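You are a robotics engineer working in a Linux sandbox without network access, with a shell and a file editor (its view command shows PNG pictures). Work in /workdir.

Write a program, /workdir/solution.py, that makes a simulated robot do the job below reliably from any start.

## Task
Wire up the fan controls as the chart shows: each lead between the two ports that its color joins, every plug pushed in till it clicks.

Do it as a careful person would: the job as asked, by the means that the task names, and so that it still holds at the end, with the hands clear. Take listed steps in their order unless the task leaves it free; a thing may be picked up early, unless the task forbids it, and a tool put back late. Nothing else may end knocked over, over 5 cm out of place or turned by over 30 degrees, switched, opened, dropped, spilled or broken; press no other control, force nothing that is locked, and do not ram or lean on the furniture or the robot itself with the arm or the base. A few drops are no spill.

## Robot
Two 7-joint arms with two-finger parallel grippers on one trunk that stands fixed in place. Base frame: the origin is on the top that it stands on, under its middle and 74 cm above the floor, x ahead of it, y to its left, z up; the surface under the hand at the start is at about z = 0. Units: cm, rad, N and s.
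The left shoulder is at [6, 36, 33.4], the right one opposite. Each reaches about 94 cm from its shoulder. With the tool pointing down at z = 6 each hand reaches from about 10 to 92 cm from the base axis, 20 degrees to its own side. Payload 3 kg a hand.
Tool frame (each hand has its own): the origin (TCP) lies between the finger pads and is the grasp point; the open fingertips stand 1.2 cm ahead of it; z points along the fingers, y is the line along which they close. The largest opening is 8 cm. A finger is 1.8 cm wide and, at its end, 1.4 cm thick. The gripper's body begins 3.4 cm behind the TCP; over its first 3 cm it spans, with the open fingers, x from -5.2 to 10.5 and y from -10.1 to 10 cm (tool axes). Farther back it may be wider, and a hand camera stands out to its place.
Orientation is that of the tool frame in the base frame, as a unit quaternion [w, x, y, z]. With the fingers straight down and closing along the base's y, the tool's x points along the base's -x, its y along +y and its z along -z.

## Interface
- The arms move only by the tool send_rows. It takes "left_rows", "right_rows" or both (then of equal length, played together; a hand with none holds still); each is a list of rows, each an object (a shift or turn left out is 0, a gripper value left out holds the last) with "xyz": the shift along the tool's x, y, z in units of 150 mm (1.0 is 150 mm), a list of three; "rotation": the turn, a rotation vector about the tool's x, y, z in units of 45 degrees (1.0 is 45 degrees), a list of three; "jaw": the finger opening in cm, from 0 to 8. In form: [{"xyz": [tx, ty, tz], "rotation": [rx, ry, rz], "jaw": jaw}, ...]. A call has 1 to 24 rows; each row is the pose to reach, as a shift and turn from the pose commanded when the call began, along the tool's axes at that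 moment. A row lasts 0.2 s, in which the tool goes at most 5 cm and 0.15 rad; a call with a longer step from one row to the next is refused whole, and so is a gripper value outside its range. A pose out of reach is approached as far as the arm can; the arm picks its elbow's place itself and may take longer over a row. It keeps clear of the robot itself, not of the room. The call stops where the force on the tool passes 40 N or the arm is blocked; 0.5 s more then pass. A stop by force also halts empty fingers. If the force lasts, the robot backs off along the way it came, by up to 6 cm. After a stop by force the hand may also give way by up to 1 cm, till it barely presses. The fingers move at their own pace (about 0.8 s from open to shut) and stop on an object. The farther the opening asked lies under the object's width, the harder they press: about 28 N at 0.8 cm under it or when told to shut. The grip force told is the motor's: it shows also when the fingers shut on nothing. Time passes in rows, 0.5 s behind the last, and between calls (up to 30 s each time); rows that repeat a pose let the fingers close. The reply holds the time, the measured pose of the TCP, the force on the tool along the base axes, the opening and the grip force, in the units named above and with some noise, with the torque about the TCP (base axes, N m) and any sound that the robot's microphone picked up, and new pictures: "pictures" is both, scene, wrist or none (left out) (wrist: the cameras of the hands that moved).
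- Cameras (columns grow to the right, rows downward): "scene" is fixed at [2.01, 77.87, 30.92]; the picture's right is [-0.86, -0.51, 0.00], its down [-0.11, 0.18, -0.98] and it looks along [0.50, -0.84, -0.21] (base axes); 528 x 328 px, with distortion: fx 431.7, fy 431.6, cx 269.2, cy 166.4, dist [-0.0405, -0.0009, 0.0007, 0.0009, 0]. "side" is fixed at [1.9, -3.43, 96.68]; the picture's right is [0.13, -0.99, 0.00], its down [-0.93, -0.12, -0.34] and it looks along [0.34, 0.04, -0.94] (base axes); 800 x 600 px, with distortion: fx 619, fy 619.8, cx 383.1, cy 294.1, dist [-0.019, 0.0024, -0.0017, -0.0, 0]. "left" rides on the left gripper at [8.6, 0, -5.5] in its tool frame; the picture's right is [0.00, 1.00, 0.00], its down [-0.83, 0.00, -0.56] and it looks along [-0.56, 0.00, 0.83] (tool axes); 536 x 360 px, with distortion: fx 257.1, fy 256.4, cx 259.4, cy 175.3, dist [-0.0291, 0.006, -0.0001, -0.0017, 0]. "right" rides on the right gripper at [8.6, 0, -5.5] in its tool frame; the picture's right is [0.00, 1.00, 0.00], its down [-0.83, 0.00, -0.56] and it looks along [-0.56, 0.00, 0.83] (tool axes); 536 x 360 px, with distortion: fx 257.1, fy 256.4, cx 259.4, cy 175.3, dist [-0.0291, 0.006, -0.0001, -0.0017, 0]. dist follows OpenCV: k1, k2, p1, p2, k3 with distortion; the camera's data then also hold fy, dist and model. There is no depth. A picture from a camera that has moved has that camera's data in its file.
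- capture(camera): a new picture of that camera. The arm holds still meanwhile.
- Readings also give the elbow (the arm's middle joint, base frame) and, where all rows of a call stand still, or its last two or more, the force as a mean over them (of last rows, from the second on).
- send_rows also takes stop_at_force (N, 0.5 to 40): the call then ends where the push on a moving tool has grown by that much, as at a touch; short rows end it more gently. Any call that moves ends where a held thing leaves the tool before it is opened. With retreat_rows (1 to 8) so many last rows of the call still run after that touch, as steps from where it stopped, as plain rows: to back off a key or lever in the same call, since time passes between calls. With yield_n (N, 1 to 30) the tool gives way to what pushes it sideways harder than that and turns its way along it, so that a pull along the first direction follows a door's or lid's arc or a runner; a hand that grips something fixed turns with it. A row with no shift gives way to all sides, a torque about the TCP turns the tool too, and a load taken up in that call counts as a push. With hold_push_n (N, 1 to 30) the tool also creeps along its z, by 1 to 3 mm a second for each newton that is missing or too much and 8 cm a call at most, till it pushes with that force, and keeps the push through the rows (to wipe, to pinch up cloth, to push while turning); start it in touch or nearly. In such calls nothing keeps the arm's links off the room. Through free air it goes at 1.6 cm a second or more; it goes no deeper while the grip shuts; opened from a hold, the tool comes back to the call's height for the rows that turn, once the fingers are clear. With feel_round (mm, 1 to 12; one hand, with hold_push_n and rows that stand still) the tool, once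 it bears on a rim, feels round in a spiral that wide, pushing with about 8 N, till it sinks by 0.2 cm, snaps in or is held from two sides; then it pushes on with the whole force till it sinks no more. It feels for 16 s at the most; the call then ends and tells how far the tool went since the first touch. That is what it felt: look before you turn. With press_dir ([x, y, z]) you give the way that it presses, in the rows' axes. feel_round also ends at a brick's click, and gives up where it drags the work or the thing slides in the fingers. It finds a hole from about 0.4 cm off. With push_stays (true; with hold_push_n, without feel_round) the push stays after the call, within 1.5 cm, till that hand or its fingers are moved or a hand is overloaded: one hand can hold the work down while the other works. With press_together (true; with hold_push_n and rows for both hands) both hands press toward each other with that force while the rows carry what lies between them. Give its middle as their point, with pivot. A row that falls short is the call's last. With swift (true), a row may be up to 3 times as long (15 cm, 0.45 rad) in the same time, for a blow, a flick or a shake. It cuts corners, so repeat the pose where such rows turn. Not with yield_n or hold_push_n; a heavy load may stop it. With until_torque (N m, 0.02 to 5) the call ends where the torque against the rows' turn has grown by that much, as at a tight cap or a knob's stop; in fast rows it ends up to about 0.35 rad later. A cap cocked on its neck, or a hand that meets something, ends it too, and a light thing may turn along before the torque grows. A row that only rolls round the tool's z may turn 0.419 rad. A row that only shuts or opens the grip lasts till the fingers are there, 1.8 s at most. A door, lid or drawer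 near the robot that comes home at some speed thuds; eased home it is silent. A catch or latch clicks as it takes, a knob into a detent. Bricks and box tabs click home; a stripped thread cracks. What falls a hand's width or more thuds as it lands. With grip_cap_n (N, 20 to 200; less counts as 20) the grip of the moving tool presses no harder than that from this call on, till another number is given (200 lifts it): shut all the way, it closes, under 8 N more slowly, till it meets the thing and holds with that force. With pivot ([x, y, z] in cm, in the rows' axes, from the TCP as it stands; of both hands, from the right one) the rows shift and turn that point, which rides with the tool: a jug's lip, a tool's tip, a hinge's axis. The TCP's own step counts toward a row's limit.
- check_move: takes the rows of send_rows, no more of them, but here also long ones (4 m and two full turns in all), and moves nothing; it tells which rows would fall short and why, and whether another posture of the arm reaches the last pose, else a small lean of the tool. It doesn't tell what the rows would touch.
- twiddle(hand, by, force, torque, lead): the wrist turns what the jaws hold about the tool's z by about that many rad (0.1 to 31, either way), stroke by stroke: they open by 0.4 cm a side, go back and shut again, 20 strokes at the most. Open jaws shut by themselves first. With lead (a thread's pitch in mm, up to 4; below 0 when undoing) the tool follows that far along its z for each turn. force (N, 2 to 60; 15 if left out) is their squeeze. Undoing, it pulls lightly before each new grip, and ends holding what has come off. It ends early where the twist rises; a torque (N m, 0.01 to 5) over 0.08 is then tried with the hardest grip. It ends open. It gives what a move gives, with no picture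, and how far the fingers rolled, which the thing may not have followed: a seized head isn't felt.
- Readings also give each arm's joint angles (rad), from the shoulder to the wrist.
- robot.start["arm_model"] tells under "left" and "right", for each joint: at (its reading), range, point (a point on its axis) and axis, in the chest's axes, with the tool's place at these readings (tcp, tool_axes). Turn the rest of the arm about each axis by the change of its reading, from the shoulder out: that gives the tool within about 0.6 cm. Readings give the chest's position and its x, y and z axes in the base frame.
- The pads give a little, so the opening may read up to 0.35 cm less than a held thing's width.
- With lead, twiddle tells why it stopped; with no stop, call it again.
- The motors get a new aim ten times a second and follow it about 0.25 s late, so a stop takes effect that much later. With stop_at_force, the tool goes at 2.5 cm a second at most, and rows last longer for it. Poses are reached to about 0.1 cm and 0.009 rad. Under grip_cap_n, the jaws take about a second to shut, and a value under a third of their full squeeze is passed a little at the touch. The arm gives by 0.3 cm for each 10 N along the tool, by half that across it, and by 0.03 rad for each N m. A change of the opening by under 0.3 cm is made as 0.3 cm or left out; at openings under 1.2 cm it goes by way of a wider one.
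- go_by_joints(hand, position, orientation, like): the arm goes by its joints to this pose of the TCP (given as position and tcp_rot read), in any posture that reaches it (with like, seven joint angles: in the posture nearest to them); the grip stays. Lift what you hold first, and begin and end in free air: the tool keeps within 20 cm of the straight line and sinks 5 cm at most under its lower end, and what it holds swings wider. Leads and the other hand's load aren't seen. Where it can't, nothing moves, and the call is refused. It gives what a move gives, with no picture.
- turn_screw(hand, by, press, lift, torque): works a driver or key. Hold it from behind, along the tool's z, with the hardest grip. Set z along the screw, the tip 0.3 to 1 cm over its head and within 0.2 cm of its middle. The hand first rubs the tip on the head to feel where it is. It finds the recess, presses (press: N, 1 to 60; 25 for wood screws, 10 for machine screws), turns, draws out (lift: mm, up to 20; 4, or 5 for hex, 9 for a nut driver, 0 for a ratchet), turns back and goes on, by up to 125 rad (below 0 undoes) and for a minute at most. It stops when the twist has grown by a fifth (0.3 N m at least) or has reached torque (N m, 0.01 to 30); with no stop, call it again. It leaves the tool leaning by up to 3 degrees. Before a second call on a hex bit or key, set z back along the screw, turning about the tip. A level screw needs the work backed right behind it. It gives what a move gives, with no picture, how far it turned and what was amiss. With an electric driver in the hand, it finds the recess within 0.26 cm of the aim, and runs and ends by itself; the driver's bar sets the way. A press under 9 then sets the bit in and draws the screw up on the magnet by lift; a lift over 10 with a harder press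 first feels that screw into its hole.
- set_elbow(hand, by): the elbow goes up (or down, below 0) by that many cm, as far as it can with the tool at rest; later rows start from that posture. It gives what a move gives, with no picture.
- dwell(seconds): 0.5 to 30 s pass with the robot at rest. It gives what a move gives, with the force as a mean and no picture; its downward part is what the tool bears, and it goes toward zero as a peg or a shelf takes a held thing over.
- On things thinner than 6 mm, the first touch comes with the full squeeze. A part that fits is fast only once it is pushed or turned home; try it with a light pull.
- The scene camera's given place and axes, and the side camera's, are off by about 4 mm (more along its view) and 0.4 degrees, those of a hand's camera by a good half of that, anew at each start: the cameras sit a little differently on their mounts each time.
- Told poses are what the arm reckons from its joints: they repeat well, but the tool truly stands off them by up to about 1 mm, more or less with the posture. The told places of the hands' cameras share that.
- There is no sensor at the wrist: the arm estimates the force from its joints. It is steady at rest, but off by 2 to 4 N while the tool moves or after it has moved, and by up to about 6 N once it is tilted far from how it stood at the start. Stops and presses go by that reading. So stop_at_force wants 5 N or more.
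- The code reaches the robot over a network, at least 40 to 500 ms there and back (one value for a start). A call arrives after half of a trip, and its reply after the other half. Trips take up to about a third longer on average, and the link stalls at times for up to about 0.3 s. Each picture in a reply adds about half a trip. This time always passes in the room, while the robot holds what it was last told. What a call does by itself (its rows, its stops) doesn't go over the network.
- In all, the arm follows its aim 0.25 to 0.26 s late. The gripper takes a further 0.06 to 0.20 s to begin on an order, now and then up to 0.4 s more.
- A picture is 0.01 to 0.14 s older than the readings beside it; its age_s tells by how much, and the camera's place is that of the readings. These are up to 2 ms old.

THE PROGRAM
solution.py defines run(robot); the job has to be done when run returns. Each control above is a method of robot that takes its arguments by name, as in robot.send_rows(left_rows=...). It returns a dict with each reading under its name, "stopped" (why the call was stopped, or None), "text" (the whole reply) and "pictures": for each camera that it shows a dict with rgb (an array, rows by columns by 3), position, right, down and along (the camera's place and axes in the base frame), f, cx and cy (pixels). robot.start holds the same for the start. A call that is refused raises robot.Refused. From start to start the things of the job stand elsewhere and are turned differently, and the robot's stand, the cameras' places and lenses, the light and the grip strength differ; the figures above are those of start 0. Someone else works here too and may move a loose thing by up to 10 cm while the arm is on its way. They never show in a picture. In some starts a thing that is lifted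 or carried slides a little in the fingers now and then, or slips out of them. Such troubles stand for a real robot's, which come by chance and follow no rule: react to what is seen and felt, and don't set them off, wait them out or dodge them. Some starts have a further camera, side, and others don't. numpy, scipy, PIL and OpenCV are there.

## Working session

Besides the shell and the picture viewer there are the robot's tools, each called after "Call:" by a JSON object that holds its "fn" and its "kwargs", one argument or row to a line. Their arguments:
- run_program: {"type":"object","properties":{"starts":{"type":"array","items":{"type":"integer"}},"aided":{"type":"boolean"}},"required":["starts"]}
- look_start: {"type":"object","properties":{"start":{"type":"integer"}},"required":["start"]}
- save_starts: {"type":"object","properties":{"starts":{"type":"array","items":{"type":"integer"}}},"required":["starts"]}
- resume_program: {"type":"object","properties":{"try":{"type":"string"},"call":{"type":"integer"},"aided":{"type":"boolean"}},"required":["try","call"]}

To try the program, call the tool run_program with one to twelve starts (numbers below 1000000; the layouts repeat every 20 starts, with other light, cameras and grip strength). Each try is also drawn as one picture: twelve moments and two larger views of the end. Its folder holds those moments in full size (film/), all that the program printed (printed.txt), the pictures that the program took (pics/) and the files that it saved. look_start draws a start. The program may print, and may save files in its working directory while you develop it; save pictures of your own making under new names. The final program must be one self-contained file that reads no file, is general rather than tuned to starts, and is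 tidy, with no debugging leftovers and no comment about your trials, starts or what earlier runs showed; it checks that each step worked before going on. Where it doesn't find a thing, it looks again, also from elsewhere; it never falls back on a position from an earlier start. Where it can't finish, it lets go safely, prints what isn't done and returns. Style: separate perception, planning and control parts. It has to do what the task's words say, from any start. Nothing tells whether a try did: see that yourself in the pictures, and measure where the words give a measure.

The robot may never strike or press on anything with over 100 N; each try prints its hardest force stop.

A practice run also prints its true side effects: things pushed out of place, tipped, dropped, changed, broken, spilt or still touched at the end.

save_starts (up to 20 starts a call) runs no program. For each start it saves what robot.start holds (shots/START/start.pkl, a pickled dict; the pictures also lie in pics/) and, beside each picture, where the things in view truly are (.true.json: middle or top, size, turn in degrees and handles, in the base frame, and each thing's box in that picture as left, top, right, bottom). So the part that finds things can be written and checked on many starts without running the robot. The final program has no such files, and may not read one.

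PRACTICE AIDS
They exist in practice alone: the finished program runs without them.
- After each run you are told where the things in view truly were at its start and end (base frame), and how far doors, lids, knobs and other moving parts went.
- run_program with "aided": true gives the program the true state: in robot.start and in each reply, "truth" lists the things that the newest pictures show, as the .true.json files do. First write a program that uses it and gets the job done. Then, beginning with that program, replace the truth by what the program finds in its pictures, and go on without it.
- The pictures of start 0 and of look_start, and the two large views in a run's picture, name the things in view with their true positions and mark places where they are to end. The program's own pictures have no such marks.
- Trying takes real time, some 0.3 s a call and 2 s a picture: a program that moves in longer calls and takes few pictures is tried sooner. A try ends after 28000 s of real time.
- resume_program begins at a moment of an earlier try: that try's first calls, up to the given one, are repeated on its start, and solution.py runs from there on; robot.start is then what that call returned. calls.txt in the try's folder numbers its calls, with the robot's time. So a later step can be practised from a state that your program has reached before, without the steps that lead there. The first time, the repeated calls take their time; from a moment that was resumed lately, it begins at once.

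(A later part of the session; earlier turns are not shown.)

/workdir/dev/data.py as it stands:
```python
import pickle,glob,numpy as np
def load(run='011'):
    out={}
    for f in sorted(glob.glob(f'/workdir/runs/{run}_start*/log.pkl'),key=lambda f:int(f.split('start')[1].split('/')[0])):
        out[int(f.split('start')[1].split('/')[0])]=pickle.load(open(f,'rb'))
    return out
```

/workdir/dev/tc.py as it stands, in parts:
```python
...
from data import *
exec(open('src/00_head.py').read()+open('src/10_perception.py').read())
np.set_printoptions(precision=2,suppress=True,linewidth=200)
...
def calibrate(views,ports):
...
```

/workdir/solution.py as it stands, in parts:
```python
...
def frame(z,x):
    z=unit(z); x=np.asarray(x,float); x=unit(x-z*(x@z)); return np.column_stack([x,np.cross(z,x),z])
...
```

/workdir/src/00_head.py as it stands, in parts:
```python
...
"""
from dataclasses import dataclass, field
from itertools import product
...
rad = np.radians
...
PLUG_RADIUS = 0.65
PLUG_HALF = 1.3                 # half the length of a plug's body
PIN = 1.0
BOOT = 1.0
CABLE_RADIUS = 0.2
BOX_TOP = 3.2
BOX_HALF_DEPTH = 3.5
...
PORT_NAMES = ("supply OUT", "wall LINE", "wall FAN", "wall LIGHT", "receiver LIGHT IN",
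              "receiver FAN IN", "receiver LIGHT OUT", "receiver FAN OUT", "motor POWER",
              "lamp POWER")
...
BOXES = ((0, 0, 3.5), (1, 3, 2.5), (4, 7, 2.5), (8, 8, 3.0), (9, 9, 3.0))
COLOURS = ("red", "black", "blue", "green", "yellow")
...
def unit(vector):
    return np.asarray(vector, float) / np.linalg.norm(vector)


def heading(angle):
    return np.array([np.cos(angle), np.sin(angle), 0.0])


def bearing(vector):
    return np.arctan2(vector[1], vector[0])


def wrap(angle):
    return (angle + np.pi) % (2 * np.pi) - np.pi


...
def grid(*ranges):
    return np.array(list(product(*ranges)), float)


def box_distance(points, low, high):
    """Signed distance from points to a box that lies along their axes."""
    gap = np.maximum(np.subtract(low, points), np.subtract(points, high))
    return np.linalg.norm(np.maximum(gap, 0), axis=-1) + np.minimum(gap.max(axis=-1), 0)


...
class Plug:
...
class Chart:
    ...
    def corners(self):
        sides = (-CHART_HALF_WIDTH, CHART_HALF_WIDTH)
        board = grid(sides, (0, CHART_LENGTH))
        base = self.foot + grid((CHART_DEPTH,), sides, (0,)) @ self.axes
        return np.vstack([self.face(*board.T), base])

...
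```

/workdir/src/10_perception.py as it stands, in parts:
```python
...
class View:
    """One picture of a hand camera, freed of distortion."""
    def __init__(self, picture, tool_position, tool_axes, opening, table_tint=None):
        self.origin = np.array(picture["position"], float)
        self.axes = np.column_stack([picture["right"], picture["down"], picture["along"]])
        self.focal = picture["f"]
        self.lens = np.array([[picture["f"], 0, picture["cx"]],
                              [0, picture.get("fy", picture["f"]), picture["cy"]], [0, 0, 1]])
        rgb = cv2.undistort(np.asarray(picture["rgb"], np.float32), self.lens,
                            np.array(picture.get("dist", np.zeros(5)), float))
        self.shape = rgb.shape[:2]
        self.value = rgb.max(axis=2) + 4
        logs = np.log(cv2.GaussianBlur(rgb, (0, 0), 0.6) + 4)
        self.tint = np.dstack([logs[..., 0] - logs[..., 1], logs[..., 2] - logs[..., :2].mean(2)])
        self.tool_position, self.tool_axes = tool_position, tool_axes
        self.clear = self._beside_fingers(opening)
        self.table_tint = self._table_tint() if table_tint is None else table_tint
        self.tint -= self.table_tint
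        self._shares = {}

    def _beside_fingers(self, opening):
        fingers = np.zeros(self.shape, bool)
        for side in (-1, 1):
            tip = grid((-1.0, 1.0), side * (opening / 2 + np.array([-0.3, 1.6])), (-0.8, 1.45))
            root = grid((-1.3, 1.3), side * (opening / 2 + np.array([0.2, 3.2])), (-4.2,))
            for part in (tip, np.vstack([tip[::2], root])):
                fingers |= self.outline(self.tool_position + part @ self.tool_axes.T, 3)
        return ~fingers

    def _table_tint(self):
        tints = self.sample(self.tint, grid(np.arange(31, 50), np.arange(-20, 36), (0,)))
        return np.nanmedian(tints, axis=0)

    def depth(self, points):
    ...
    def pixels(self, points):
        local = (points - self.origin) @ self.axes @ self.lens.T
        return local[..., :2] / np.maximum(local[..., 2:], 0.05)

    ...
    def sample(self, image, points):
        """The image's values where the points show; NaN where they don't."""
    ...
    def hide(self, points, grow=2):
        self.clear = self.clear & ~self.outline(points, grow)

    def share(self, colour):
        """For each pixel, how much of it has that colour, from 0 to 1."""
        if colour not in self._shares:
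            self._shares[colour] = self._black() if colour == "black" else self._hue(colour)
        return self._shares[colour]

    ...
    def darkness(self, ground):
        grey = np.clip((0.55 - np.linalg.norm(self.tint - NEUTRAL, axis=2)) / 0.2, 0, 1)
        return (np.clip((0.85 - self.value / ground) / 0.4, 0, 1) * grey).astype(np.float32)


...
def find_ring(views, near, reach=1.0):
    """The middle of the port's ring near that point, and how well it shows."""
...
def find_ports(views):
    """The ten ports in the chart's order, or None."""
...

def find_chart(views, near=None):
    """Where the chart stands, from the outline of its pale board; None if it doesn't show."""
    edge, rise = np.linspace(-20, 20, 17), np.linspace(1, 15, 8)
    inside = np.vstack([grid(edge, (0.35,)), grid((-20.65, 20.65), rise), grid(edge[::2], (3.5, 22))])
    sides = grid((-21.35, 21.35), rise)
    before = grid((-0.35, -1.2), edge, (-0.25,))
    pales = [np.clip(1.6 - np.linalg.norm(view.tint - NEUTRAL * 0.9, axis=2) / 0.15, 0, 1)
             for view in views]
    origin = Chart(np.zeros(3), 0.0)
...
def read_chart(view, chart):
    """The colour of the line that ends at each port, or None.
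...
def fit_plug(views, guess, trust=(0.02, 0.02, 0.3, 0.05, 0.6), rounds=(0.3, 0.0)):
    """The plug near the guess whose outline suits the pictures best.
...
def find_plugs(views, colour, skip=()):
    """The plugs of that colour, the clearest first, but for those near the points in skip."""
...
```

```bash
cd /workdir; python - <<'E'
import re
p='src/10_perception.py'; s=open(p).read()
s=s.replace('''        self._shares = {}

''','''        self._shares = {}

    def remount(self, mount):
        """Correct the told place of the camera by a shift and a turn along its own axes."""
        self.origin = self.origin + self.axes @ mount[:3]
        self.axes = self.axes @ Rotation.from_rotvec(mount[3:]).as_matrix()

    def in_tool_frame(self):
        view = copy(self)
        view.origin = (self.origin - self.tool_position) @ self.tool_axes
        view.axes = self.tool_axes.T @ self.axes
        view._shares = {}
        return view

''',1)
s=s.replace('''def find_chart(''','''def calibrate(views, ports):
    """How the camera truly sits on its mount, and the ports, from rings seen from several sides."""
    sights = []
    for view, (index, port) in product(views, enumerate(ports)):
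        ring, score = find_ring([view], port, 1.2)
        if score > 0.45:
            sights.append((view, index, view.pixels(ring)))
    box_of = [box for box, (first, last, _) in enumerate(BOXES) for _ in range(first, last + 1)]

    def shifted(values):
        return ports + np.pad(values[6:].reshape(-1, 2), ((0, 0), (0, 1)))

    def misfit(values):
        turn, places = Rotation.from_rotvec(values[3:6]).as_matrix(), shifted(values)
        errors = [values[:3] / 0.2, values[3:6] / rad(0.3), values[6:]]
        errors += [(places - ports)[i + 1, :2] / 0.1 - (places - ports)[i, :2] / 0.1
                   for i in range(len(ports) - 1) if box_of[i] == box_of[i + 1]]
        for view, index, pixel in sights:
            local = ((places[index] - view.origin) @ view.axes - values[:3]) @ turn @ view.lens.T
            errors.append((local[:2] / local[2] - pixel) / np.hypot(0.4, 0.07 * view.focal / local[2]))
        return np.concatenate(errors)

    values = least_squares(misfit, np.zeros(6 + 2 * len(ports)), loss="soft_l1", x_scale="jac").x
    return values[:6], shifted(values)


def find_chart(''',1)
s+='''

def pad_mask(view):
    """The pixels of the finger pads, in a picture of the empty fingers before the table."""
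    dark = (view.darkness(np.median(view.value)) > 0.5) & ~view.clear
    dark = cv2.morphologyEx(dark.astype(np.uint8), cv2.MORPH_OPEN, np.ones((3, 3), np.uint8))
    return cv2.dilate(dark, np.ones((5, 5), np.uint8)) > 0


def find_held(view, pads, guess):
    """The plug between the fingers, in the tool's frame."""
    local = view.in_tool_frame()
    local.clear = ~pads
    if guess.colour == "black":
        ground = np.percentile(local.sample(view.value, grid((0,), (0,), np.linspace(-1.8, 0.4, 12)))
                               .clip(0), 80)
        local._shares["black"] = view.darkness(ground if np.isfinite(ground) else np.median(view.value))
    else:
        local._shares[guess.colour] = view.share(guess.colour)
    return fit_plug([local], guess, trust=(0.15, 0.05, 0.02, 0.6, 0.1))


def cable_cover(views, points, colours=COLOURS):
    """For each point, how surely a lead of one of these colours lies there."""
    covers = []
    for colour in colours:
        shares = np.array([view.sample(view.share(colour), points) for view in views])
        least = np.nan_to_num(shares, nan=1.0).min(axis=0)
        covers.append(np.where(np.isfinite(shares).any(axis=0), least, 0))
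    return np.max(covers, axis=0)
'''
open(p,'w').write(s)
p='src/00_head.py'; s=open(p).read()
s=s.replace("from dataclasses","from copy import copy\nfrom dataclasses")
open(p,'w').write(s)
E
cat > src/20_planning.py <<'E'


# ----------------------------------------------------------------------------
# Planning
#
# A pose is (x, y, z, yaw, lean). At yaw 0 and lean 0 the fingers point down and the
# camera is on the robot's side; lean tips the fingers towards the camera's side.
# ----------------------------------------------------------------------------

CAMERA = np.array([8.6, 0, -5.5])
LOOK_DOWN = rad(34)             # the lean at which the camera looks straight down
GRIP_ANGLE = rad(72)            # between the fingers and a held plug
GRIP_REAR = np.array([0.88, 0, 0.62])   # a held plug's rear end, in the tool's frame
GRIP_OPENING = 2.4
TRAVEL_HEIGHT = 26.0
TETHER = 27.0                   # how far apart the two plugs of a lead may be carried
WALLS = (72.5, -53.5)           # the table's far edge and its right edge
SIDES = {"left": 1, "right": -1}


def attitude(pose):
    """The tool's axes as columns, for one pose or many."""
    yaw, lean = pose[..., 3], pose[..., 4]
    cy, sy, cl, sl = np.cos(yaw), np.sin(yaw), np.cos(lean), np.sin(lean)
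    rows = [[-cy * cl, -sy, -cy * sl], [-sy * cl, cy, -sy * sl], [sl, 0 * sl, -cl]]
    return np.moveaxis(np.array(rows), (0, 1), (-2, -1))


def pose_with(tool_point, place, yaw, lean):
    """The pose that brings a point of the tool to that place."""
    pose = np.array([0, 0, 0, yaw, lean], float)
    pose[:3] = place - attitude(pose) @ tool_point
    return pose


def shifted(pose, shift, yaw=0.0, lean=0.0):
    return pose + np.append(shift, (yaw, lean))


def fill_in(poses, step=3.0, turn=0.11):
    """The poses with as many between them as keep the steps that short."""
    path = [np.asarray(poses[0], float)]
    for goal in poses[1:]:
        change = goal - path[-1]
        count = int(max(np.linalg.norm(change[:3]) / step, np.linalg.norm(change[3:]) / turn)) + 1
        path += list(path[-1] + np.outer(np.arange(1, count + 1) / count, change))
    return np.array(path)


def yaw_for(side, yaw):
    """The same yaw within the turn that this arm's wrist can make."""
    middle = -side * rad(100)
    return middle + wrap(yaw - middle)


def nominal_hold(colour):
    axis = np.array([-np.sin(GRIP_ANGLE), 0, np.cos(GRIP_ANGLE)])
    return Plug(colour, GRIP_REAR + PLUG_HALF * axis, axis)


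def grip_pose(side, plug):
    dip = np.clip(np.arcsin(-plug.axis[2]), 0, None)
    return pose_with(GRIP_REAR, plug.rear, yaw_for(side, bearing(plug.axis)),
                     dip + GRIP_ANGLE - np.pi / 2)


def seat_pose(hold, port, yaw, tilt=0.0):
    """The pose in which the held plug is home in the port."""
    lean = np.arctan2(-hold.axis[0], hold.axis[2]) - tilt
    return pose_with(hold.tip, port - PIN * Z, yaw, lean)


class Chain:
    """An arm's kinematics. Like the robot, it follows a path with the least joint motion."""

    def __init__(self, start, hand):
        model, chest = start["arm_model"][hand], np.array(start["chest axes"]).T
        self.side = SIDES[hand]
        self.home, self.limits = np.array(model["at"]), np.array(model["range"])
        self.points = np.array(model["point"]) @ chest.T + start["chest position"]
        self.axes = np.array([unit(chest @ axis) for axis in model["axis"]])
        self.tcp = chest @ model["tcp"] + start["chest position"]
        self.tool = chest @ np.array(model["tool_axes"]).T
        self.crosses = np.array([np.cross(np.eye(3), axis) for axis in self.axes])

    def forward(self, joints):
        """The tool's place and axes, and each joint's point and axis."""
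        angles = (joints - self.home)[:, None, None]
        turns = (np.eye(3) + np.sin(angles) * self.crosses
                 + (1 - np.cos(angles)) * self.crosses @ self.crosses)
        turn, shift, points, axes = np.eye(3), np.zeros(3), np.empty((7, 3)), np.empty((7, 3))
        for i in range(7):
            points[i], axes[i] = turn @ self.points[i] + shift, turn @ self.axes[i]
            turn = turn @ turns[i]
            shift = points[i] - turn @ self.points[i]
        return turn @ self.tcp + shift, turn @ self.tool, points, axes

    def solve(self, joints, pose):
        """The joints nearest to these that reach the pose well within their limits, or None."""
        goal = attitude(pose)
        for _ in range(8):
            tcp, tool, points, axes = self.forward(joints)
            twist = goal @ tool.T
            twist = (twist - twist.T)[(2, 0, 1), (1, 2, 0)] / 2
            error = np.concatenate([(pose[:3] - tcp) / 100, twist])
            if np.abs(error).max() < 4e-3:
                slack = np.minimum(joints - self.limits[:, 0], self.limits[:, 1] - joints)
                return joints if slack.min() > 0.07 and slack[3] > 0.08 and joints[3] > 0.55 else None
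            jacobian = np.vstack([np.cross(axes, tcp - points).T / 100, axes.T])
            joints = joints + jacobian.T @ np.linalg.solve(jacobian @ jacobian.T + 1e-4 * np.eye(6), error)
        return None

    def balls(self, joints):
        """Balls (x, y, z, radius) that cover the arm from its foot to its wrist."""
        _, _, points, axes = self.forward(joints)
        shoulder, elbow, wrist = points[0], points[3], points[5]
        back = axes[4] * np.sign(axes[4] @ (elbow - wrist))
        inner = -self.side * axes[5]
        parts = [(wrist, 5), (wrist + 8 * inner, 5), (wrist + 9 * (back + inner), 3.5),
                 (wrist + 17 * back + 5 * inner, 5), (wrist + 23 * back, 6), (wrist + 31 * back, 6),
                 (elbow + 4 * axes[3], 6.5), (elbow - 4 * axes[3], 6.5),
                 ((shoulder + points[2]) / 2, 8), (shoulder, 11), (shoulder - 15 * Z, 8),
                 (shoulder - 29 * Z, 11)]
        return np.array([(*centre, radius) for centre, radius in parts])


# Points (x, y, z, room to keep) on the hand, its camera, the box under it and the wrist.
HAND = np.vstack([
    grid((-2.2, 2.2), np.linspace(-10.1, 10.1, 9), (-3.4, -5.6, -7.8, -10), (0.25,)),
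    grid((-5.2,), (-3, -1, 1, 3), (-4.65, -6.5, -8.4), (0.25,)),
    grid((9.7,), (-1.6, 0, 1.6), (-5.0,), (0.3,)), grid((11.1, 7.6), (-1.6, 0, 1.6), (-6.8,), (0.3,)),
    grid((0,), (-7, 7), (-12.5,), (3.0,)),
    [(5, 0, -7.5, 1.5), (0, 0, -13.5, 4.8), (0, 0, -17, 4.8), (0, 0, -21, 5.2), (0, 0, -24.7, 5.3)]])


def finger_points(opening):
    sides = np.array([-1, 1])[:, None]
    return np.vstack([
        grid((-0.9, 0.9), (sides * (opening / 2 + np.array([0.1, 1.4]))).ravel(), (1.2,), (0.1,)),
        grid((-1.1, 1.1), (sides * (opening / 2 + 2.0)).ravel(), (-1.2,), (0.1,))])


class Room:
    """What the arm must keep clear of."""

    def __init__(self, balls, ports=None, chart=None, filled=()):
        self.balls, self.ports, self.chart, self.filled = balls, ports, chart, list(filled)

    def with_filled(self, port):
        return Room(self.balls, self.ports, self.chart, self.filled + [port])

    def distance(self, points):
        x, y, z = np.moveaxis(points, -1, 0)
        gaps = [z, WALLS[0] - x, y - WALLS[1], np.hypot(x, y) - 5,
                box_distance(points, (-6, -6, 0), (9, 6, 10))]
        gaps += [np.linalg.norm(points - ball[:3], axis=-1) - ball[3] for ball in self.balls
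                 if box_distance(ball[:3], *self._bounds(points)) < ball[3] + 12]
        if self.chart is not None:
            gaps.append(self.chart.distance(points) - 0.3)
        if self.ports is not None:
            gaps += self._fittings(points)
        return np.minimum.reduce(gaps)

    @staticmethod
    def _bounds(points):
        flat = points.reshape(-1, 3)
        return flat.min(axis=0), flat.max(axis=0)

    def _fittings(self, points):
        def post(centre, radius, height):
            side = np.linalg.norm(points[..., :2] - centre[:2], axis=-1) - radius
            above = points[..., 2] - height
            return np.where(np.minimum(side, above) > 0, np.hypot(side, above), np.maximum(side, above))

        left = unit(self.ports[0] - self.ports[8])
        axes = np.array([np.cross(left, Z), left, Z])
        local, ports = points @ axes.T, self.ports @ axes.T
        gaps = [box_distance(local, ports[last] - (BOX_HALF_DEPTH, reach, 9),
                             ports[first] + (BOX_HALF_DEPTH, reach, 0)) for first, last, reach in BOXES]
        motor, lamp = self.ports[8] - 7.4 * left, self.ports[9] - 6.8 * left
        gaps += [post(motor, 4.5, 4.3), post(motor, 1.0, 5.6), post(lamp, 4.2, 2.6), post(lamp, 3.0, 4.6)]
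        return gaps + [post(self.ports[port], PLUG_RADIUS + 0.5, BOX_TOP + 5) for port in self.filled]

    def hand_room(self, poses, opening, hold=None):
        """For each pose, the room left round the hand; below zero it touches something."""
        poses = np.atleast_2d(poses)
        fingers = finger_points(opening)
        parts = np.vstack([fingers, HAND] + ([np.append(hold.tip, 0.2)] if hold else []))
        points = poses[:, None, :3] + parts[:, :3] @ attitude(poses).transpose(0, 2, 1)
        points[:, :len(fingers), 2] += 0.45
        room = self.distance(points) - parts[:, 3]
        room[:, :len(fingers)] = np.where(room[:, :len(fingers)] < 0, room[:, :len(fingers)], 9)
        return room.min(axis=1)


@dataclass
class Mover:
    """An arm in a posture, for trying out paths."""
    chain: Chain
    joints: np.ndarray
    pose: np.ndarray

    def after(self, room, poses, opening=GRIP_OPENING, hold=None):
        """The arm after it has gone through the poses; None if it can't or would touch something."""
        path = fill_in([self.pose, *poses], step=2.0, turn=0.08)
        rooms = room.hand_room(path, opening, hold)
        if rooms[1:].min() < min(rooms[0] - 0.1, 0):
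            return None
        joints, balls = self.joints, []
        for pose in [*path[2:-1:3], path[-1]]:
            joints = self.chain.solve(joints, pose)
            if joints is None:
                return None
            balls.append(self.chain.balls(joints)[:8])
        balls = np.array(balls)
        if (room.distance(balls[..., :3]) - balls[..., 3]).min() < 0.5:
            return None
        return Mover(self.chain, joints, path[-1])

    def first(self, room, paths, opening=GRIP_OPENING, hold=None):
        """The first of the paths that is free, and the arm after it; else (None, None)."""
        for path in paths:
            mover = self.after(room, path, opening, hold)
            if mover:
                return path, mover
        return None, None

    def route(self, room, goal, opening=GRIP_OPENING):
        """A free way to the goal that passes over the leads, and the arm after it."""
        def raised(pose, height, lean=None):
            return np.array([*pose[:2], max(pose[2], height), pose[3], pose[4] if lean is None else lean])

        middle = np.array([40, -5 * self.chain.side, 30, (self.pose[3] + goal[3]) / 2, 0])
        up, down = raised(self.pose, TRAVEL_HEIGHT), raised(goal, TRAVEL_HEIGHT)
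        paths = [[up, down, goal], [up, middle, down, goal],
                 [raised(self.pose, TRAVEL_HEIGHT, 0), middle, raised(goal, TRAVEL_HEIGHT, 0), goal],
                 [raised(self.pose, 18), middle, raised(goal, 18), goal]]
        return self.first(room, paths, opening)


def park_pose(side):
    return np.array([24, 36 * side, 48, 0, 0], float)


def survey_poses(side):
    """From where the camera sees the whole work area, each part at least twice."""
    return [pose_with(CAMERA, (42, -17 * side, 38), rad(20) * side, LOOK_DOWN),
            pose_with(CAMERA, (35, 0, 38), 0, LOOK_DOWN - rad(6)),
            pose_with(CAMERA, (42, 20 * side, 38), 0, LOOK_DOWN)]


def search_poses(side):
    """From where the camera sees past the work area's edges and beside the chart."""
    return [pose_with(CAMERA, place, rad(yaw), rad(lean)) for place, yaw, lean in
            (((44, 36 * side, 34), -30 * side, 0), ((30, 30 * side, 36), 0, 34),
             ((26, 0, 36), -40 * side, 20), ((44, -30 * side, 34), -20 * side, 0),
             ((36, -22 * side, 34), -80 * side, 10))]


def calibration_poses(side, ports):
    """Two nearer views of the ports from other sides than the survey's."""
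    middle = ports[4]
    return [pose_with(CAMERA, middle + (4, 4 * side, 30), -rad(90) * side, rad(15)),
            pose_with(CAMERA, middle + (8, -12 * side, 28), -rad(165) * side, rad(20))]


def close_poses(grip):
    """Poses from which to look at a plug before taking it, the best first."""
    target = grip[:3] * (1, 1, 0) + max(grip[2] - 1.4, 0) * Z
    return [pose_with(CAMERA, target - back * heading(grip[3]) + height * Z, grip[3], rad(lean))
            for back, height, lean in ((1, 19, 22), (4, 19, 10), (7, 18, 0), (1, 25, 22), (9, 22, -5))]


def footprint(pose, opening, reach=0.0):
    """Points just over the ground under the fingertips."""
    sides = np.array([-1, 1])[:, None] * np.arange(opening / 2 - reach, opening / 2 + 1.55, 0.15)
    local = grid(np.arange(-1.0, 1.01, 0.2), sides.ravel(), (1.2,))
    return pose[:3] + local @ attitude(pose).T


def clutter(views, pose, opening, reach=0.0):
    """How much of other leads lies where the fingers come down, as an area."""
    points = footprint(pose, opening, reach)
    points[:, 2] = max(points[:, 2].min(), CABLE_RADIUS) + 0.05
    return 0.03 * (cable_cover(views, points) > 0.6).sum()


def hover_poses(seat):
    """Where the held plug waits before the port, and where its pin is just over it."""
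    return shifted(seat, 3.6 * heading(seat[3]) + 7.5 * Z), shifted(seat, (PIN + 0.6) * Z)


def retreat_paths(seat):
    """Ways out from a seated plug, the longest first."""
    away = heading(seat[3])
    return [[shifted(seat, back * away + rise * Z, lean=-rad(less)),
             shifted(seat, (back + 7) * away + (rise + 9) * Z, lean=-rad(20)),
             shifted(seat, (back + 10) * away + (rise + 18) * Z, lean=-rad(45))]
            for back, rise, less in ((5, 1.6, 0), (4, 2.0, 3), (3, 2.2, 6), (2.4, 2.5, 9))]


def seat_options(side, room, hold, port, towards):
    """Free poses for seating the held plug, each with a cost, the best first.

    towards is where the lead runs to from the port; the hand should stay out of its way.
    """
    yaws = yaw_for(side, rad(np.arange(-100, 101, 10)))
    options = []
    for tilt in (0, 4, -4, 8):
        seats = np.array([seat_pose(hold, room.ports[port], yaw, rad(tilt)) for yaw in yaws])
        rooms = np.min([room.hand_room(seats + np.append(lift * Z, (0, 0)), 1.3) for lift in (0, 1.6)], axis=0)
        for seat, space in zip(seats, rooms):
            if space > 0.05:
                apart = abs(wrap(bearing(towards - room.ports[port]) - seat[3]))
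                cost = (1.2 * max(rad(75) - apart, 0) + 0.5 * abs(seat[3]) + 0.1 * abs(tilt)
                        + 0.8 * max(0.7 - space, 0))
                options.append((cost, seat))
    return sorted(options, key=lambda option: option[0])


def carry_paths(start, wait, anchor=None, by=None):
    """Ways for a lifted plug to where it waits before its port."""
    for height, back, lean in ((0, 6, 30), (3, 5, 35), (0, 3, 20), (8, 6, 35), (8, 1, 30)):
        before = shifted(wait, back * heading(wait[3]) + height * Z, lean=-rad(lean))
        if anchor is not None:
            before[:3] = within(before[:3], anchor, TETHER)
        if by is None:
            yield [before, wait]
        else:
            yield [np.array([*by[:2], start[2], *(start[3:] + before[3:]) / 2]), before, wait]


def within(point, anchor, reach):
    """The nearest point at the same height that is within reach of the anchor."""
    offset = (point - anchor) * (1, 1, 0)
    room = np.sqrt(max(reach**2 - (point[2] - anchor[2])**2, 25))
    return point - offset * max(1 - room / max(np.linalg.norm(offset), 1e-6), 0)


def lift_paths(grip, anchor=None):
    """Ways up from the grip, to where the camera sees the held plug before the table."""
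    back = -heading(grip[3])
    for height, lean in ((10, 15), (10, -5), (15, 15), (6, -15)):
        top = np.array([*(grip[:3] + 2 * back + height * Z), grip[3], rad(lean)])
        if anchor is not None:
            top[:3] = within(top[:3], anchor, TETHER)
        yield [shifted(grip, 0.5 * back + 3.5 * Z), top]


def plan_seating(mover, room, hold, port, towards, anchor=None, by=None):
    """The cost, the way to the port and the seat pose for a held plug; None if there is none."""
    for cost, seat in seat_options(mover.chain.side, room, hold, port, towards)[:10]:
        wait, hover = hover_poses(seat)
        path, there = mover.first(room, carry_paths(mover.pose, wait, anchor, by), 1.3, hold)
        seated = there and there.after(room, [hover, seat], 1.3)
        if seated and seated.first(room, retreat_paths(seat))[0]:
            return cost, path, seat
    return None


@dataclass
class Scene:
    """What is known of the work."""
    ports: np.ndarray
    wiring: tuple               # the colour that belongs in each port
    chart: Chart
    filled: set = field(default_factory=set)
    plugs: list = field(default_factory=list)       # the loose ones
    views: list = field(default_factory=list)
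    setbacks: list = field(default_factory=list)    # (kind of step, colour, place)

    def ports_of(self, colour):
        return [port for port, wanted in enumerate(self.wiring) if wanted == colour]

    def anchor(self, colour):
        """Where the lead leaves its seated plug, if it has one."""
        for port in self.ports_of(colour):
            if port in self.filled:
                return self.ports[port] + (2 * PLUG_HALF + BOOT) * Z
        return None

    def mate(self, plug):
        return next((other for other in self.plugs
                     if other.colour == plug.colour and other is not plug), None)

    def failures(self, kind, plug):
        return sum(entry[:2] == (kind, plug.colour) and np.linalg.norm(entry[2] - plug.centre) < 2.5
                   for entry in self.setbacks)


@dataclass
class Move:
    """Take a plug to a port, or, with no port, push it to where it can be taken."""
    cost: float
    hand: str
    plug: Plug
    port: int = None
    towards: np.ndarray = None  # where the lead's other end will be
    by: np.ndarray = None       # a point to carry the plug past, which lays the other end there
    stroke: list = None         # the poses of a push


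def pick_room(room, plug):
    """The room left round a hand that takes this plug."""
    grip = grip_pose(1, plug)
    return room.hand_room([grip, shifted(grip, 3.5 * Z)], GRIP_OPENING).min()


def landings(scene, room, plug, port):
    """Where the lead's other plug may be laid while this one goes to the port.

    Yields a cost, the other plug's place and the point, if any, to carry this one past.
    """
    mate, target = scene.mate(plug), scene.ports[port] * (1, 1, 0)
    if mate is None:
        yield 2.0, plug.centre - 30 * plug.axis, None
        return
    start = mate.centre * (1, 1, 0)
    after = room.with_filled(port)
    options = [(within(start, target, 25.5), None)]
    for ahead in (38, 41, 44):
        aside = np.sqrt(24**2 - (ahead - target[0])**2) * np.sign(start[1] - target[1])
        place = np.array([ahead, target[1] + aside, 0])
        drag = place - start
        if np.linalg.norm(drag) > 3 and unit(drag) @ unit((plug.centre - start) * (1, 1, 0)) > 0.85:
            options.append((place, place + 32 * unit(drag)))
    for place, by in options:
        away = unit(place - target)
        axis = away if by is None else unit(away + unit(place - by))
        space = pick_room(after, Plug(plug.colour, place + PLUG_RADIUS * Z, axis))
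        bent = max(22 - np.linalg.norm(place - target), 0) + 4 * (1 - away @ mate.axis)
        yield 0.25 * bent + np.clip(0.4 - 0.6 * space, 0, 1.2) + 0.3 * (by is not None), place, by


def shuts_out(scene, room, port):
    """Whether a plug in this port would leave no way into another empty port."""
    hold, after = nominal_hold(""), room.with_filled(port)
    return any(not seat_options(1, after, hold, other, scene.ports[port])
               for other in range(len(scene.ports)) if other != port and other not in scene.filled
               and np.linalg.norm(scene.ports[other] - scene.ports[port]) < 25)


def seating_moves(scene, room, plug, blocked):
    anchor = scene.anchor(plug.colour)
    cost = (3 * clutter(scene.views, grip_pose(1, plug), GRIP_OPENING, 0.3)
            + 1.5 * scene.failures("take", plug) + 0.04 * abs(plug.centre[0] - 33)
            + (0 if anchor is None else -2.0))
    ports = scene.ports_of(plug.colour)
    for port in set(ports) - scene.filled - blocked:
        if anchor is not None:
            yield Move(cost, "", plug, port, anchor)
            continue
        for extra, place, by in landings(scene, room, plug, port):
            yield Move(cost + extra + 3 * bool(blocked & set(ports)), "", plug, port, place, by)


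def pushing_moves(scene, room, plug):
    """Pushes with shut fingers that bring the plug to where it can be taken."""
    if plug.centre[2] > 2.2:
        return
    level = unit(plug.axis * (1, 1, 0))
    others = [colour for colour in COLOURS if colour != plug.colour]
    for sense, length in product((-1, 1), (2.5, 4, 6, 8, 11)):
        way = sense * np.cross(Z, level)
        moved = Plug(plug.colour, plug.centre + length * way, plug.axis)
        space = pick_room(room, moved)
        if space < 0.15:
            continue
        swept = (plug.centre * (1, 1, 0) + CABLE_RADIUS * Z
                 + grid(np.arange(-1.4, 1.5, 0.4), np.arange(0.7, length + 2.6, 0.2)) @ [level, way])
        piled = 0.08 * (cable_cover(scene.views, swept, others) > 0.6).sum()
        spare = pick_room(room, Plug(plug.colour, moved.centre - 1.2 * way, plug.axis))
        for flip, lean in product((0, np.pi), (-12, 0, 15)):
            yaw = bearing(way) + flip
            tip = plug.centre * (1, 1, 0) - 0.3 * level - (PLUG_RADIUS + 1.15) * way
            start = pose_with(np.array([0, 0, 1.2]), tip + (0.9 * abs(np.sin(rad(lean))) + 0.08) * Z,
                              yaw, rad(lean))
            stroke = [start, shifted(start, (length + 0.25) * way)]
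            tight = room.hand_room(fill_in([shifted(start, 5 * Z), *stroke]), 0).min()
            if tight > -0.3:
                yield Move(2.0 + 2 * piled + 0.05 * length + 0.8 * (spare < 0.15) + 0.01 * abs(lean)
                           + 3 * clutter(scene.views, start, 0) + 4 * max(-tight, 0)
                           + 0.04 * abs(plug.centre[0] - 33) + 1.0 * scene.failures("push", plug)
                           - 2.0 * (scene.anchor(plug.colour) is not None), "", plug, stroke=stroke)


def plan_taking(mover, room, plug):
    """The pose to look at the plug from, and the arm holding it; (None, None) if it can't."""
    grip = grip_pose(mover.chain.side, plug)
    for look in close_poses(grip):
        _, there = mover.route(room, look)
        holding = there and there.after(room, [shifted(grip, 3.5 * Z), grip])
        if holding:
            return look, holding
    return None, None


def stroke_for(side, stroke):
    return [np.array([*pose[:3], yaw_for(side, pose[3]), pose[4]]) for pose in stroke]


def is_feasible(scene, move, mover, room):
    if move.stroke:
        stroke = stroke_for(mover.chain.side, move.stroke)
        _, there = mover.route(room, shifted(stroke[0], 5 * Z), 0)
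        there = there and Mover(there.chain, there.chain.solve(there.joints, stroke[0]), stroke[0])
        return bool(there and there.joints is not None and there.after(room, stroke[1:], 0))
    _, holding = plan_taking(mover, room, move.plug)
    anchor = scene.anchor(move.plug.colour)
    lifted = holding and holding.first(room, lift_paths(holding.pose, anchor), 1.3)[1]
    return bool(lifted and plan_seating(lifted, room, nominal_hold(move.plug.colour), move.port,
                                        move.towards, anchor, move.by))


def choose_move(scene, arms):
    """The cheapest move that an arm can make. arms: hand -> (Mover, Room), the ready one first."""
    room = Room([], scene.ports, scene.chart, scene.filled)
    blocked = {port for port in range(len(scene.ports))
               if port not in scene.filled and shuts_out(scene, room, port)}
    moves = []
    for plug in scene.plugs:
        free = pick_room(room, plug) > 0
        if free:
            moves += seating_moves(scene, room, plug, blocked)
        if not free or scene.failures("take", plug) or clutter(scene.views, grip_pose(1, plug), GRIP_OPENING, 0.3):
            moves += sorted(pushing_moves(scene, room, plug), key=lambda move: move.cost)[:8]
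    for move in sorted(moves, key=lambda move: move.cost):
        yaw = wrap(move.stroke[0][3] if move.stroke else bearing(move.plug.axis))
        for hand in sorted(arms, key=lambda hand: rad(25) < SIDES[hand] * yaw):
            if is_feasible(scene, move, *arms[hand]):
                move.hand = hand
                return move
    return None
E
cat > src/30_control.py <<'E'


# ----------------------------------------------------------------------------
# Control
# ----------------------------------------------------------------------------

class Setback(Exception):
    """A step didn't work; the job goes on from a fresh look."""


class Arm:
    """One arm, with its gripper and its camera."""

    def __init__(self, job, hand):
        self.job, self.hand, self.side = job, hand, SIDES[hand]
        self.chain = Chain(job.readings, hand)
        self.mount = self.tint = self.pads = self.rest = None

    def read(self, name):
        return np.array(self.job.readings[f"{self.hand}_{name}"], float)

    @property
    def axes(self):
        return Rotation.from_quat(np.roll(self.read("tcp_rot"), -1)).as_matrix()

    @property
    def pose(self):
        axes = self.axes
        yaw = yaw_for(self.side, bearing(axes[:, 1]) - np.pi / 2)
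        return np.array([*self.read("position"), yaw, np.arctan2(axes[2, 0], -axes[2, 2])])

    @property
    def mover(self):
        return Mover(self.chain, self.read("joint angles"), self.pose)

    def send(self, rows, **options):
        self.job.note(self.job.robot.send_rows(**{f"{self.hand}_rows": rows}, **options))
        return self.job.readings["stopped"]

    def rows_to(self, poses):
        position, axes = self.read("position"), self.axes
        return [{"xyz": list((pose[:3] - position) @ axes / 15),
                 "rotation": list(Rotation.from_matrix(axes.T @ attitude(pose)).as_rotvec() / rad(45))}
                for pose in poses]

    def follow(self, poses, opening=None, step=4.0, turn=0.11):
        """Go through the poses in free air."""
        path = fill_in([self.pose, *poses], step, turn)[1:]
        for first in range(0, len(path), 22):
            part = path[first:first + 22]
            rows = self.rows_to(part)
            if opening is not None:
                rows[0]["jaw"] = opening
            stopped = self.send(rows)
            error = self.pose - part[-1]
            if stopped or np.linalg.norm(error[:3]) > 0.6 or np.abs(wrap(error[3:])).max() > 0.04:
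                raise Setback(f"the {self.hand} arm was held up: {stopped or 'it fell short'}")

    def feel(self, pose, force=6, step=0.2):
        """Go slowly towards the pose; tell whether the hand touched something on the way."""
        path = fill_in([self.pose, pose], step)[1:]
        return any(self.send(self.rows_to(path[first:first + 24]), stop_at_force=force)
                   for first in range(0, len(path), 24))

    def nudge(self, shift, count=2):
        """Shift the commanded pose, whatever the hand bears on."""
        return self.send([{"xyz": list(shift @ self.axes / 15)}] * count)

    def set_jaw(self, opening):
        self.send([{"jaw": opening}])
        return float(self.read("width"))

    def look(self):
        picture = self.job.robot.capture(camera=self.hand)["pictures"][self.hand]
        view = View(picture, self.read("position"), self.axes, float(self.read("width")), self.tint)
        if self.mount is not None:
            view.remount(self.mount)
        return view


class Job:
    def __init__(self, robot):
        self.robot, self.readings = robot, robot.start
        self.arms = {hand: Arm(self, hand) for hand in SIDES}
        self.arm = self.arms["left"]
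        self.cameras = [np.append(picture["position"], 9) for name, picture
                        in robot.start["pictures"].items() if name not in SIDES]
        self.scene = None
        self.sounds = ""

    def note(self, reply):
        self.readings = reply
        self.sounds += str(reply.get("heard") or "")

    def room(self, arm=None, parked=False):
        """What this arm must keep clear of, the other one being where it is or parked."""
        other = next(each for each in self.arms.values() if each is not (arm or self.arm))
        joints = other.rest if parked else other.read("joint angles")
        tcp, tool, _, _ = other.chain.forward(joints)
        hand = [np.append(tcp + tool @ point, 7) for point in ((0, -6, -5), (0, 6, -5), (6, 0, -6), (0, 0, -22))]
        balls = [*self.cameras, *other.chain.balls(joints), *hand]
        scene = self.scene
        return Room(balls, scene.ports, scene.chart, scene.filled) if scene else Room(balls)

    def travel(self, goal, opening=None):
        width = opening if opening is not None else float(self.arm.read("width"))
        path, _ = self.arm.mover.route(self.room(), goal, width)
        if path is None:
            raise Setback(f"the {self.arm.hand} arm finds no free way")
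        self.arm.follow(path, opening)

    def park(self, arm):
        """Take the arm out of the other's way, into the same posture each time."""
        goal = park_pose(arm.side)
        up = arm.pose
        up[2] = max(up[2], 36)
        path, _ = arm.mover.first(self.room(arm), [[up, goal], [goal]], 8)
        arm.follow(path or arm.mover.route(self.room(arm), goal, 8)[0] or [up, goal], 8)
        if arm.rest is None:
            arm.rest = arm.read("joint angles")
        elif np.abs(arm.read("joint angles") - arm.rest).max() > 0.25:
            self.note(self.robot.go_by_joints(
                hand=arm.hand, position=list(arm.read("position")),
                orientation=list(arm.read("tcp_rot")), like=list(arm.rest)))

    def use(self, hand):
        if self.arm.hand != hand:
            self.park(self.arm)
            self.arm = self.arms[hand]

    def views_from(self, poses, opening=8):
        views = []
        for pose in sorted(poses, key=lambda pose: pose[1], reverse=self.arm.pose[1] > 0):
            if self.arm.mover.route(self.room(), pose)[0]:
                self.travel(pose, opening)
                views.append(self.arm.look())
        return views

    def get_ready(self):
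        """Find the ports and the chart, read the chart and get to know both cameras."""
        for arm in self.arms.values():
            self.park(arm)
        views = self.views_from(survey_poses(self.arm.side))
        ports, chart = find_ports(views), find_chart(views)
        if ports is None or chart is None:
            views += self.views_from(search_poses(self.arm.side))
            ports, chart = find_ports(views), find_chart(views)
        if ports is None or chart is None:
            raise Setback("the ports or the chart can't be found")
        self.scene = Scene(ports, (), chart)
        self.learn_camera(views)
        self.scene.wiring = self.read_wiring()
        self.use("right")
        self.learn_camera(self.views_from(survey_poses(self.arm.side)))

    def learn_camera(self, views):
        arm, scene = self.arm, self.scene
        arm.tint = np.median([view.table_tint for view in views], axis=0)
        views = views + self.views_from(calibration_poses(arm.side, scene.ports))
        arm.mount, scene.ports = calibrate(views, scene.ports)
        self.travel(np.array([40, 42 * (arm.side > 0) - 12 * (arm.side < 0), 28, 0, rad(70) * (arm.side < 0) + rad(15) * (arm.side > 0)]), 1.25)
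        arm.set_jaw(1.25)
        arm.pads = pad_mask(arm.look())

    def read_wiring(self):
        chart = self.scene.chart
        for back, aside, height, lean in ((9, 0, 38, 0), (14, 3, 38, -8), (6, -3, 42, 5), (18, 0, 34, -18)):
            place = chart.foot + (-back, aside, height)
            for view in self.views_from([pose_with(CAMERA, place, 0, rad(lean))]):
                wiring = read_chart(view, find_chart([view], chart) or chart)
                if wiring:
                    return wiring
        raise Setback("the chart can't be read")

    def survey(self, thorough=False):
        """Look at the whole work: the chart, the seated plugs and the loose ones."""
        scene, side = self.scene, self.arm.side
        views = self.views_from(survey_poses(side) + (search_poses(side) if thorough else []))
        scene.chart = find_chart(views, scene.chart) or find_chart(views) or scene.chart
        for view in views:
            view.hide(scene.chart.corners())
        scene.views, scene.plugs = views, []
        for colour in COLOURS:
            ports = scene.ports_of(colour)
            seats = [scene.ports[port] + PLUG_HALF * Z for port in ports if port in scene.filled]
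            if len(seats) < 2:
                scene.plugs += find_plugs(views, colour, seats)[:2 - len(seats)]

    def take(self, plug):
        """Look at the plug from close by, grip it and lift it. Returns how it is held."""
        arm, room = self.arm, self.room()
        look, _ = plan_taking(arm.mover, room, plug)
        if look is None:
            raise Setback("the plug is out of reach")
        self.travel(look, GRIP_OPENING)
        views = [arm.look()]
        plug = self.refind(views + self.scene.views, views, plug)
        above = shifted(grip_pose(arm.side, plug), 3.5 * Z)
        if not arm.mover.after(room, [above]):
            raise Setback("there is no room over the plug")
        arm.follow([above])
        views.append(arm.look())
        plug = self.refind(views, views[1:], plug)
        grip = grip_pose(arm.side, plug)
        if room.hand_room(grip, GRIP_OPENING)[0] < -0.4:
            raise Setback("there is no room round the plug")
        arm.follow([shifted(grip, 2.2 * Z), shifted(grip, 1.0 * Z)], step=1.5)
        if arm.feel(shifted(grip, -0.4 * Z)):
            arm.nudge(0.08 * Z, 1)
        if arm.pose[2] > grip[2] + 0.55:
            raise Setback("the fingers came down on something")
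        width = arm.set_jaw(0)
        if not 1.0 < width < 1.4:
            raise Setback(f"the fingers shut at {width:.2f} cm, which is not the plug")
        hold = Plug(plug.colour, (plug.centre - arm.read("position")) @ arm.axes * (1, 0, 1),
                    unit(plug.axis @ arm.axes * (1, 0, 1)))
        path, _ = arm.mover.first(room, lift_paths(arm.pose, self.scene.anchor(plug.colour)), 1.3)
        if path is None:
            raise Setback("there is no way up")
        arm.follow(path, step=1.5, turn=0.08)
        return self.check_hold(hold)

    def refind(self, views, fresh, plug):
        found = fit_plug(views, plug)
        if fit_plug(fresh, found, rounds=(0.0,)).match < 0.55:
            raise Setback("the plug is no longer where it was")
        return found

    def check_hold(self, hold):
        if not 1.0 < self.arm.read("width") < 1.4:
            raise Setback("the plug has slipped out")
        self.view = self.arm.look()
        seen = find_held(self.view, self.arm.pads, hold)
        return seen if seen.match > 0.6 else hold

    def seat(self, move, hold):
        """Carry the held plug to its port and push it home."""
        arm, room, scene = self.arm, self.room(), self.scene
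        anchor = scene.anchor(hold.colour)
        plan = (plan_seating(arm.mover, room, hold, move.port, move.towards, anchor, move.by)
                or plan_seating(arm.mover, room, hold, move.port, move.towards, anchor))
        if plan is None:
            raise Setback("the plug can't be brought to its port as it is held")
        _, path, seat = plan
        tilt = np.arctan2(-hold.axis[0], hold.axis[2]) - seat[4]
        arm.follow(path, step=2.0, turn=0.08)
        hold = self.check_hold(hold)
        port, score = find_ring([self.view], scene.ports[move.port], 0.5)
        if score < 0.45 or np.linalg.norm(port - scene.ports[move.port]) > 0.4:
            port = scene.ports[move.port]
        seat = seat_pose(hold, port, seat[3], tilt)
        arm.follow([shifted(seat, (PIN + 2) * Z), hover_poses(seat)[1]], step=1.5)
        hold = self.check_hold(hold)
        seat = seat_pose(hold, port, seat[3], tilt)
        arm.follow([hover_poses(seat)[1]])
        self.push_home(seat)
        scene.filled.add(move.port)
        arm.set_jaw(GRIP_OPENING)
        arm.follow(arm.mover.first(room, retreat_paths(arm.pose))[0] or retreat_paths(arm.pose)[-1], step=2.0)

    def push_home(self, seat):
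        arm = self.arm
        self.sounds = ""
        arm.feel(shifted(seat, 0.1 * Z), force=7, step=0.15)
        if arm.pose[2] > seat[2] + PIN - 0.25 and "snap" not in self.sounds:
            arm.send([{}] * 3, hold_push_n=12, feel_round=6, press_dir=list(-Z @ arm.axes))
        for _ in range(10):
            if "snap" in self.sounds:
                return
            arm.nudge(-0.15 * Z)
            if arm.pose[2] < seat[2] - 0.5:
                break
        if "snap" not in self.sounds:
            raise Setback("the plug didn't click")

    def push(self, move):
        """Push a plug sideways with the shut fingertips."""
        arm = self.arm
        start, end = stroke_for(arm.side, move.stroke)
        self.travel(shifted(start, 5 * Z), 0)
        arm.follow([shifted(start, 1.8 * Z)], step=1.5)
        if arm.feel(shifted(start, -0.4 * Z)):
            arm.nudge(0.1 * Z, 1)
        end[2] = arm.pose[2]
        if end[2] > start[2] + 0.5:
            raise Setback("the fingers came down on something")
        arm.feel(end, force=10, step=0.5)
        back = unit(start[:3] - end[:3])
        arm.follow([shifted(arm.pose, 0.5 * back + 0.3 * Z), shifted(arm.pose, 0.5 * back + 6 * Z)], step=1.5)

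    def let_go(self):
        arm = self.arm
        if arm.read("width") < 2:
            arm.set_jaw(GRIP_OPENING)
        if arm.pose[2] < 15:
            paths = retreat_paths(arm.pose) if arm.pose[4] > rad(45) else []
            path, _ = arm.mover.first(self.room(), paths + [[shifted(arm.pose, 12 * Z)]])
            arm.follow(path or [shifted(arm.pose, 12 * Z)], step=2.0)

    def next_move(self):
        arms = {self.arm.hand: (self.arm.mover, self.room())}
        for hand, arm in self.arms.items():
            arms.setdefault(hand, (arm.mover, self.room(arm, parked=True)))
        return choose_move(self.scene, arms)

    def work(self):
        self.get_ready()
        scene, idle = self.scene, 0
        for _ in range(45):
            self.survey(thorough=idle > 0)
            if len(scene.filled) == len(scene.ports):
                return
            move = self.next_move()
            if move is None:
                idle += 1
                if idle > 2:
                    return
                self.use("left" if self.arm.hand == "right" else "right")
                continue
            idle = 0
            self.use(move.hand)
            try:
                if move.stroke:
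                    scene.setbacks.append(("push", move.plug.colour, move.plug.centre))
                    self.push(move)
                else:
                    scene.setbacks.append(("take", move.plug.colour, move.plug.centre))
                    self.seat(move, self.take(move.plug))
            except Setback as setback:
                print(f"{move.plug.colour} lead: {setback}")
                self.let_go()


def run(robot):
    job = Job(robot)
    try:
        job.work()
    except (Setback, robot.Refused) as problem:
        print(f"Stopped: {problem}")
    job.let_go()
    job.park(job.arm)
    filled = job.scene.filled if job.scene else set()
    missing = [name for port, name in enumerate(PORT_NAMES) if port not in filled]
    print("Not plugged in: " + ", ".join(missing) if missing else "All five leads are plugged in.")
E
cat > src/90_debug.py <<'E'


# ---- development only ----
import pickle, time, traceback, builtins
np.set_printoptions(precision=2, suppress=True, linewidth=220)
_LOG = open("dbg.txt", "w"); _J = [None]; _N = [0]; _T = [[]]; _VIEWS = []; _PICS = []
def log(*a):
    builtins.print(f"[{_N[0]}]", *a, file=_LOG, flush=True)
def print(*a):
    log("PRINT", *a); builtins.print(f"[{_N[0]}]", *a)
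class _Robot:
    def __init__(s, r): s._r = r; s.start = r.start; s.Refused = r.Refused
    def __getattr__(s, n):
        def f(**k):
            _N[0] += 1
            rep = getattr(s._r, n)(**k)
            if n == "capture":
                T = rep.get("truth") or []; _T[0] = T if isinstance(T, list) else T["things"]
            elif rep.get("heard") or (rep.get("stopped") and "changed" not in rep["stopped"]):
                log("   heard", rep.get("heard"), "stopped", (rep.get("stopped") or "")[:150])
            if "feel_round" in k: log("   feel_round", [l for l in rep["text"].split("\n") if not l.startswith(("left", "right", "time", "chest"))])
            return rep
        return f
def _true(colour, near):
    T = [t for t in _T[0] if t["name"] == colour + " plug"]
    return min(T, key=lambda t: np.linalg.norm(t["centre"] - near)) if T else None
def _ps(p): return f"{p.colour} {p.centre} yaw {np.degrees(bearing(p.axis)):.0f} dip {np.degrees(np.arcsin(-p.axis[2])):.0f} m {p.match:.2f}"
def _err(p):
    t = _true(p.colour, p.centre)
    return "" if t is None else f" err {p.centre - t['centre']} true dip {90 - t.get('tilt', 0):.0f}"
def _wrap(cls, name, after=None, before=None):
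    old = getattr(cls, name)
    def new(self, *a, **k):
        if before: before(self, *a, **k)
        t = time.process_time(); r = old(self, *a, **k)
        if after: after(self, r, time.process_time() - t, *a, **k)
        return r
    setattr(cls, name, new)
_init = View.__init__
def _vinit(self, picture, *a, **k):
    _init(self, picture, *a, **k); self.call = _N[0]
    _PICS.append(dict(call=_N[0], pic={q: v for q, v in picture.items() if q != "rgb"}, args=a, truth=_T[0], hand=_J[0].arm.hand, mount=_J[0].arm.mount))
View.__init__ = _vinit
def _survey(j, r, t, **k):
    log(f"SURVEY {j.arm.hand} t={j.readings['time']:.0f} cpu {t:.1f} filled {sorted(j.scene.filled)} chart {j.scene.chart.foot[:2]} {np.degrees(j.scene.chart.yaw):.1f} views {[v.call for v in j.scene.views]}")
    for p in j.scene.plugs:
        if not any(o.colour == p.colour and np.linalg.norm(o.centre - p.centre) < 0.6 for o in _VIEWS): log("   ", _ps(p))
    _VIEWS[:] = j.scene.plugs
    want = 10 - len(j.scene.filled)
    if len(j.scene.plugs) != want: log("    MISSING", want - len(j.scene.plugs))
    s = j.scene; _STATES.append(dict(call=_N[0], ports=s.ports, wiring=s.wiring, chart=(s.chart.foot, s.chart.yaw), filled=set(s.filled), plugs=[(p.colour, p.centre, p.axis, p.match) for p in s.plugs], views=[v.call for v in s.views], setbacks=list(s.setbacks), hand=j.arm.hand, readings={k: v for k, v in j.readings.items() if k.startswith(("left", "right"))}, rest={h: a.rest for h, a in j.arms.items()}))
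_STATES = []
_wrap(Job, "survey", _survey)
_wrap(Job, "next_move", lambda j, m, t: log(f"MOVE cpu {t:.1f}", None if m is None else f"{m.hand} cost {m.cost:.1f} {_ps(m.plug)} -> " + (f"push {m.stroke[1][:2] - m.stroke[0][:2]} {np.degrees(m.stroke[0][3:])}" if m.stroke else f"port {m.port} towards {m.towards} by {m.by}")))
_wrap(Job, "refind", lambda j, p, t, *a: log("   refind", _ps(p), _err(p)))
def _hold(j, h, t, h0):
    a = j.arm; w = Plug(h.colour, a.read("position") + a.axes @ h.centre, a.axes @ h.axis)
    log(f"   hold {h.centre} tip {h.tip} th {np.degrees(np.arctan2(-h.axis[0], h.axis[2])):.0f} m {h.match:.2f}{' KEPT' if h is h0 else ''} w {a.read('width')} pose {a.pose[:3]} {np.degrees(a.pose[3:]).round()} dip {np.degrees(np.arcsin(-w.axis[2])):.0f}", _err(w))
_wrap(Job, "check_hold", _hold)
_S = [None]
_wrap(Job, "push_home", lambda j, r, t, seat: _S.__setitem__(0, None), lambda j, seat: _S.__setitem__(0, seat))
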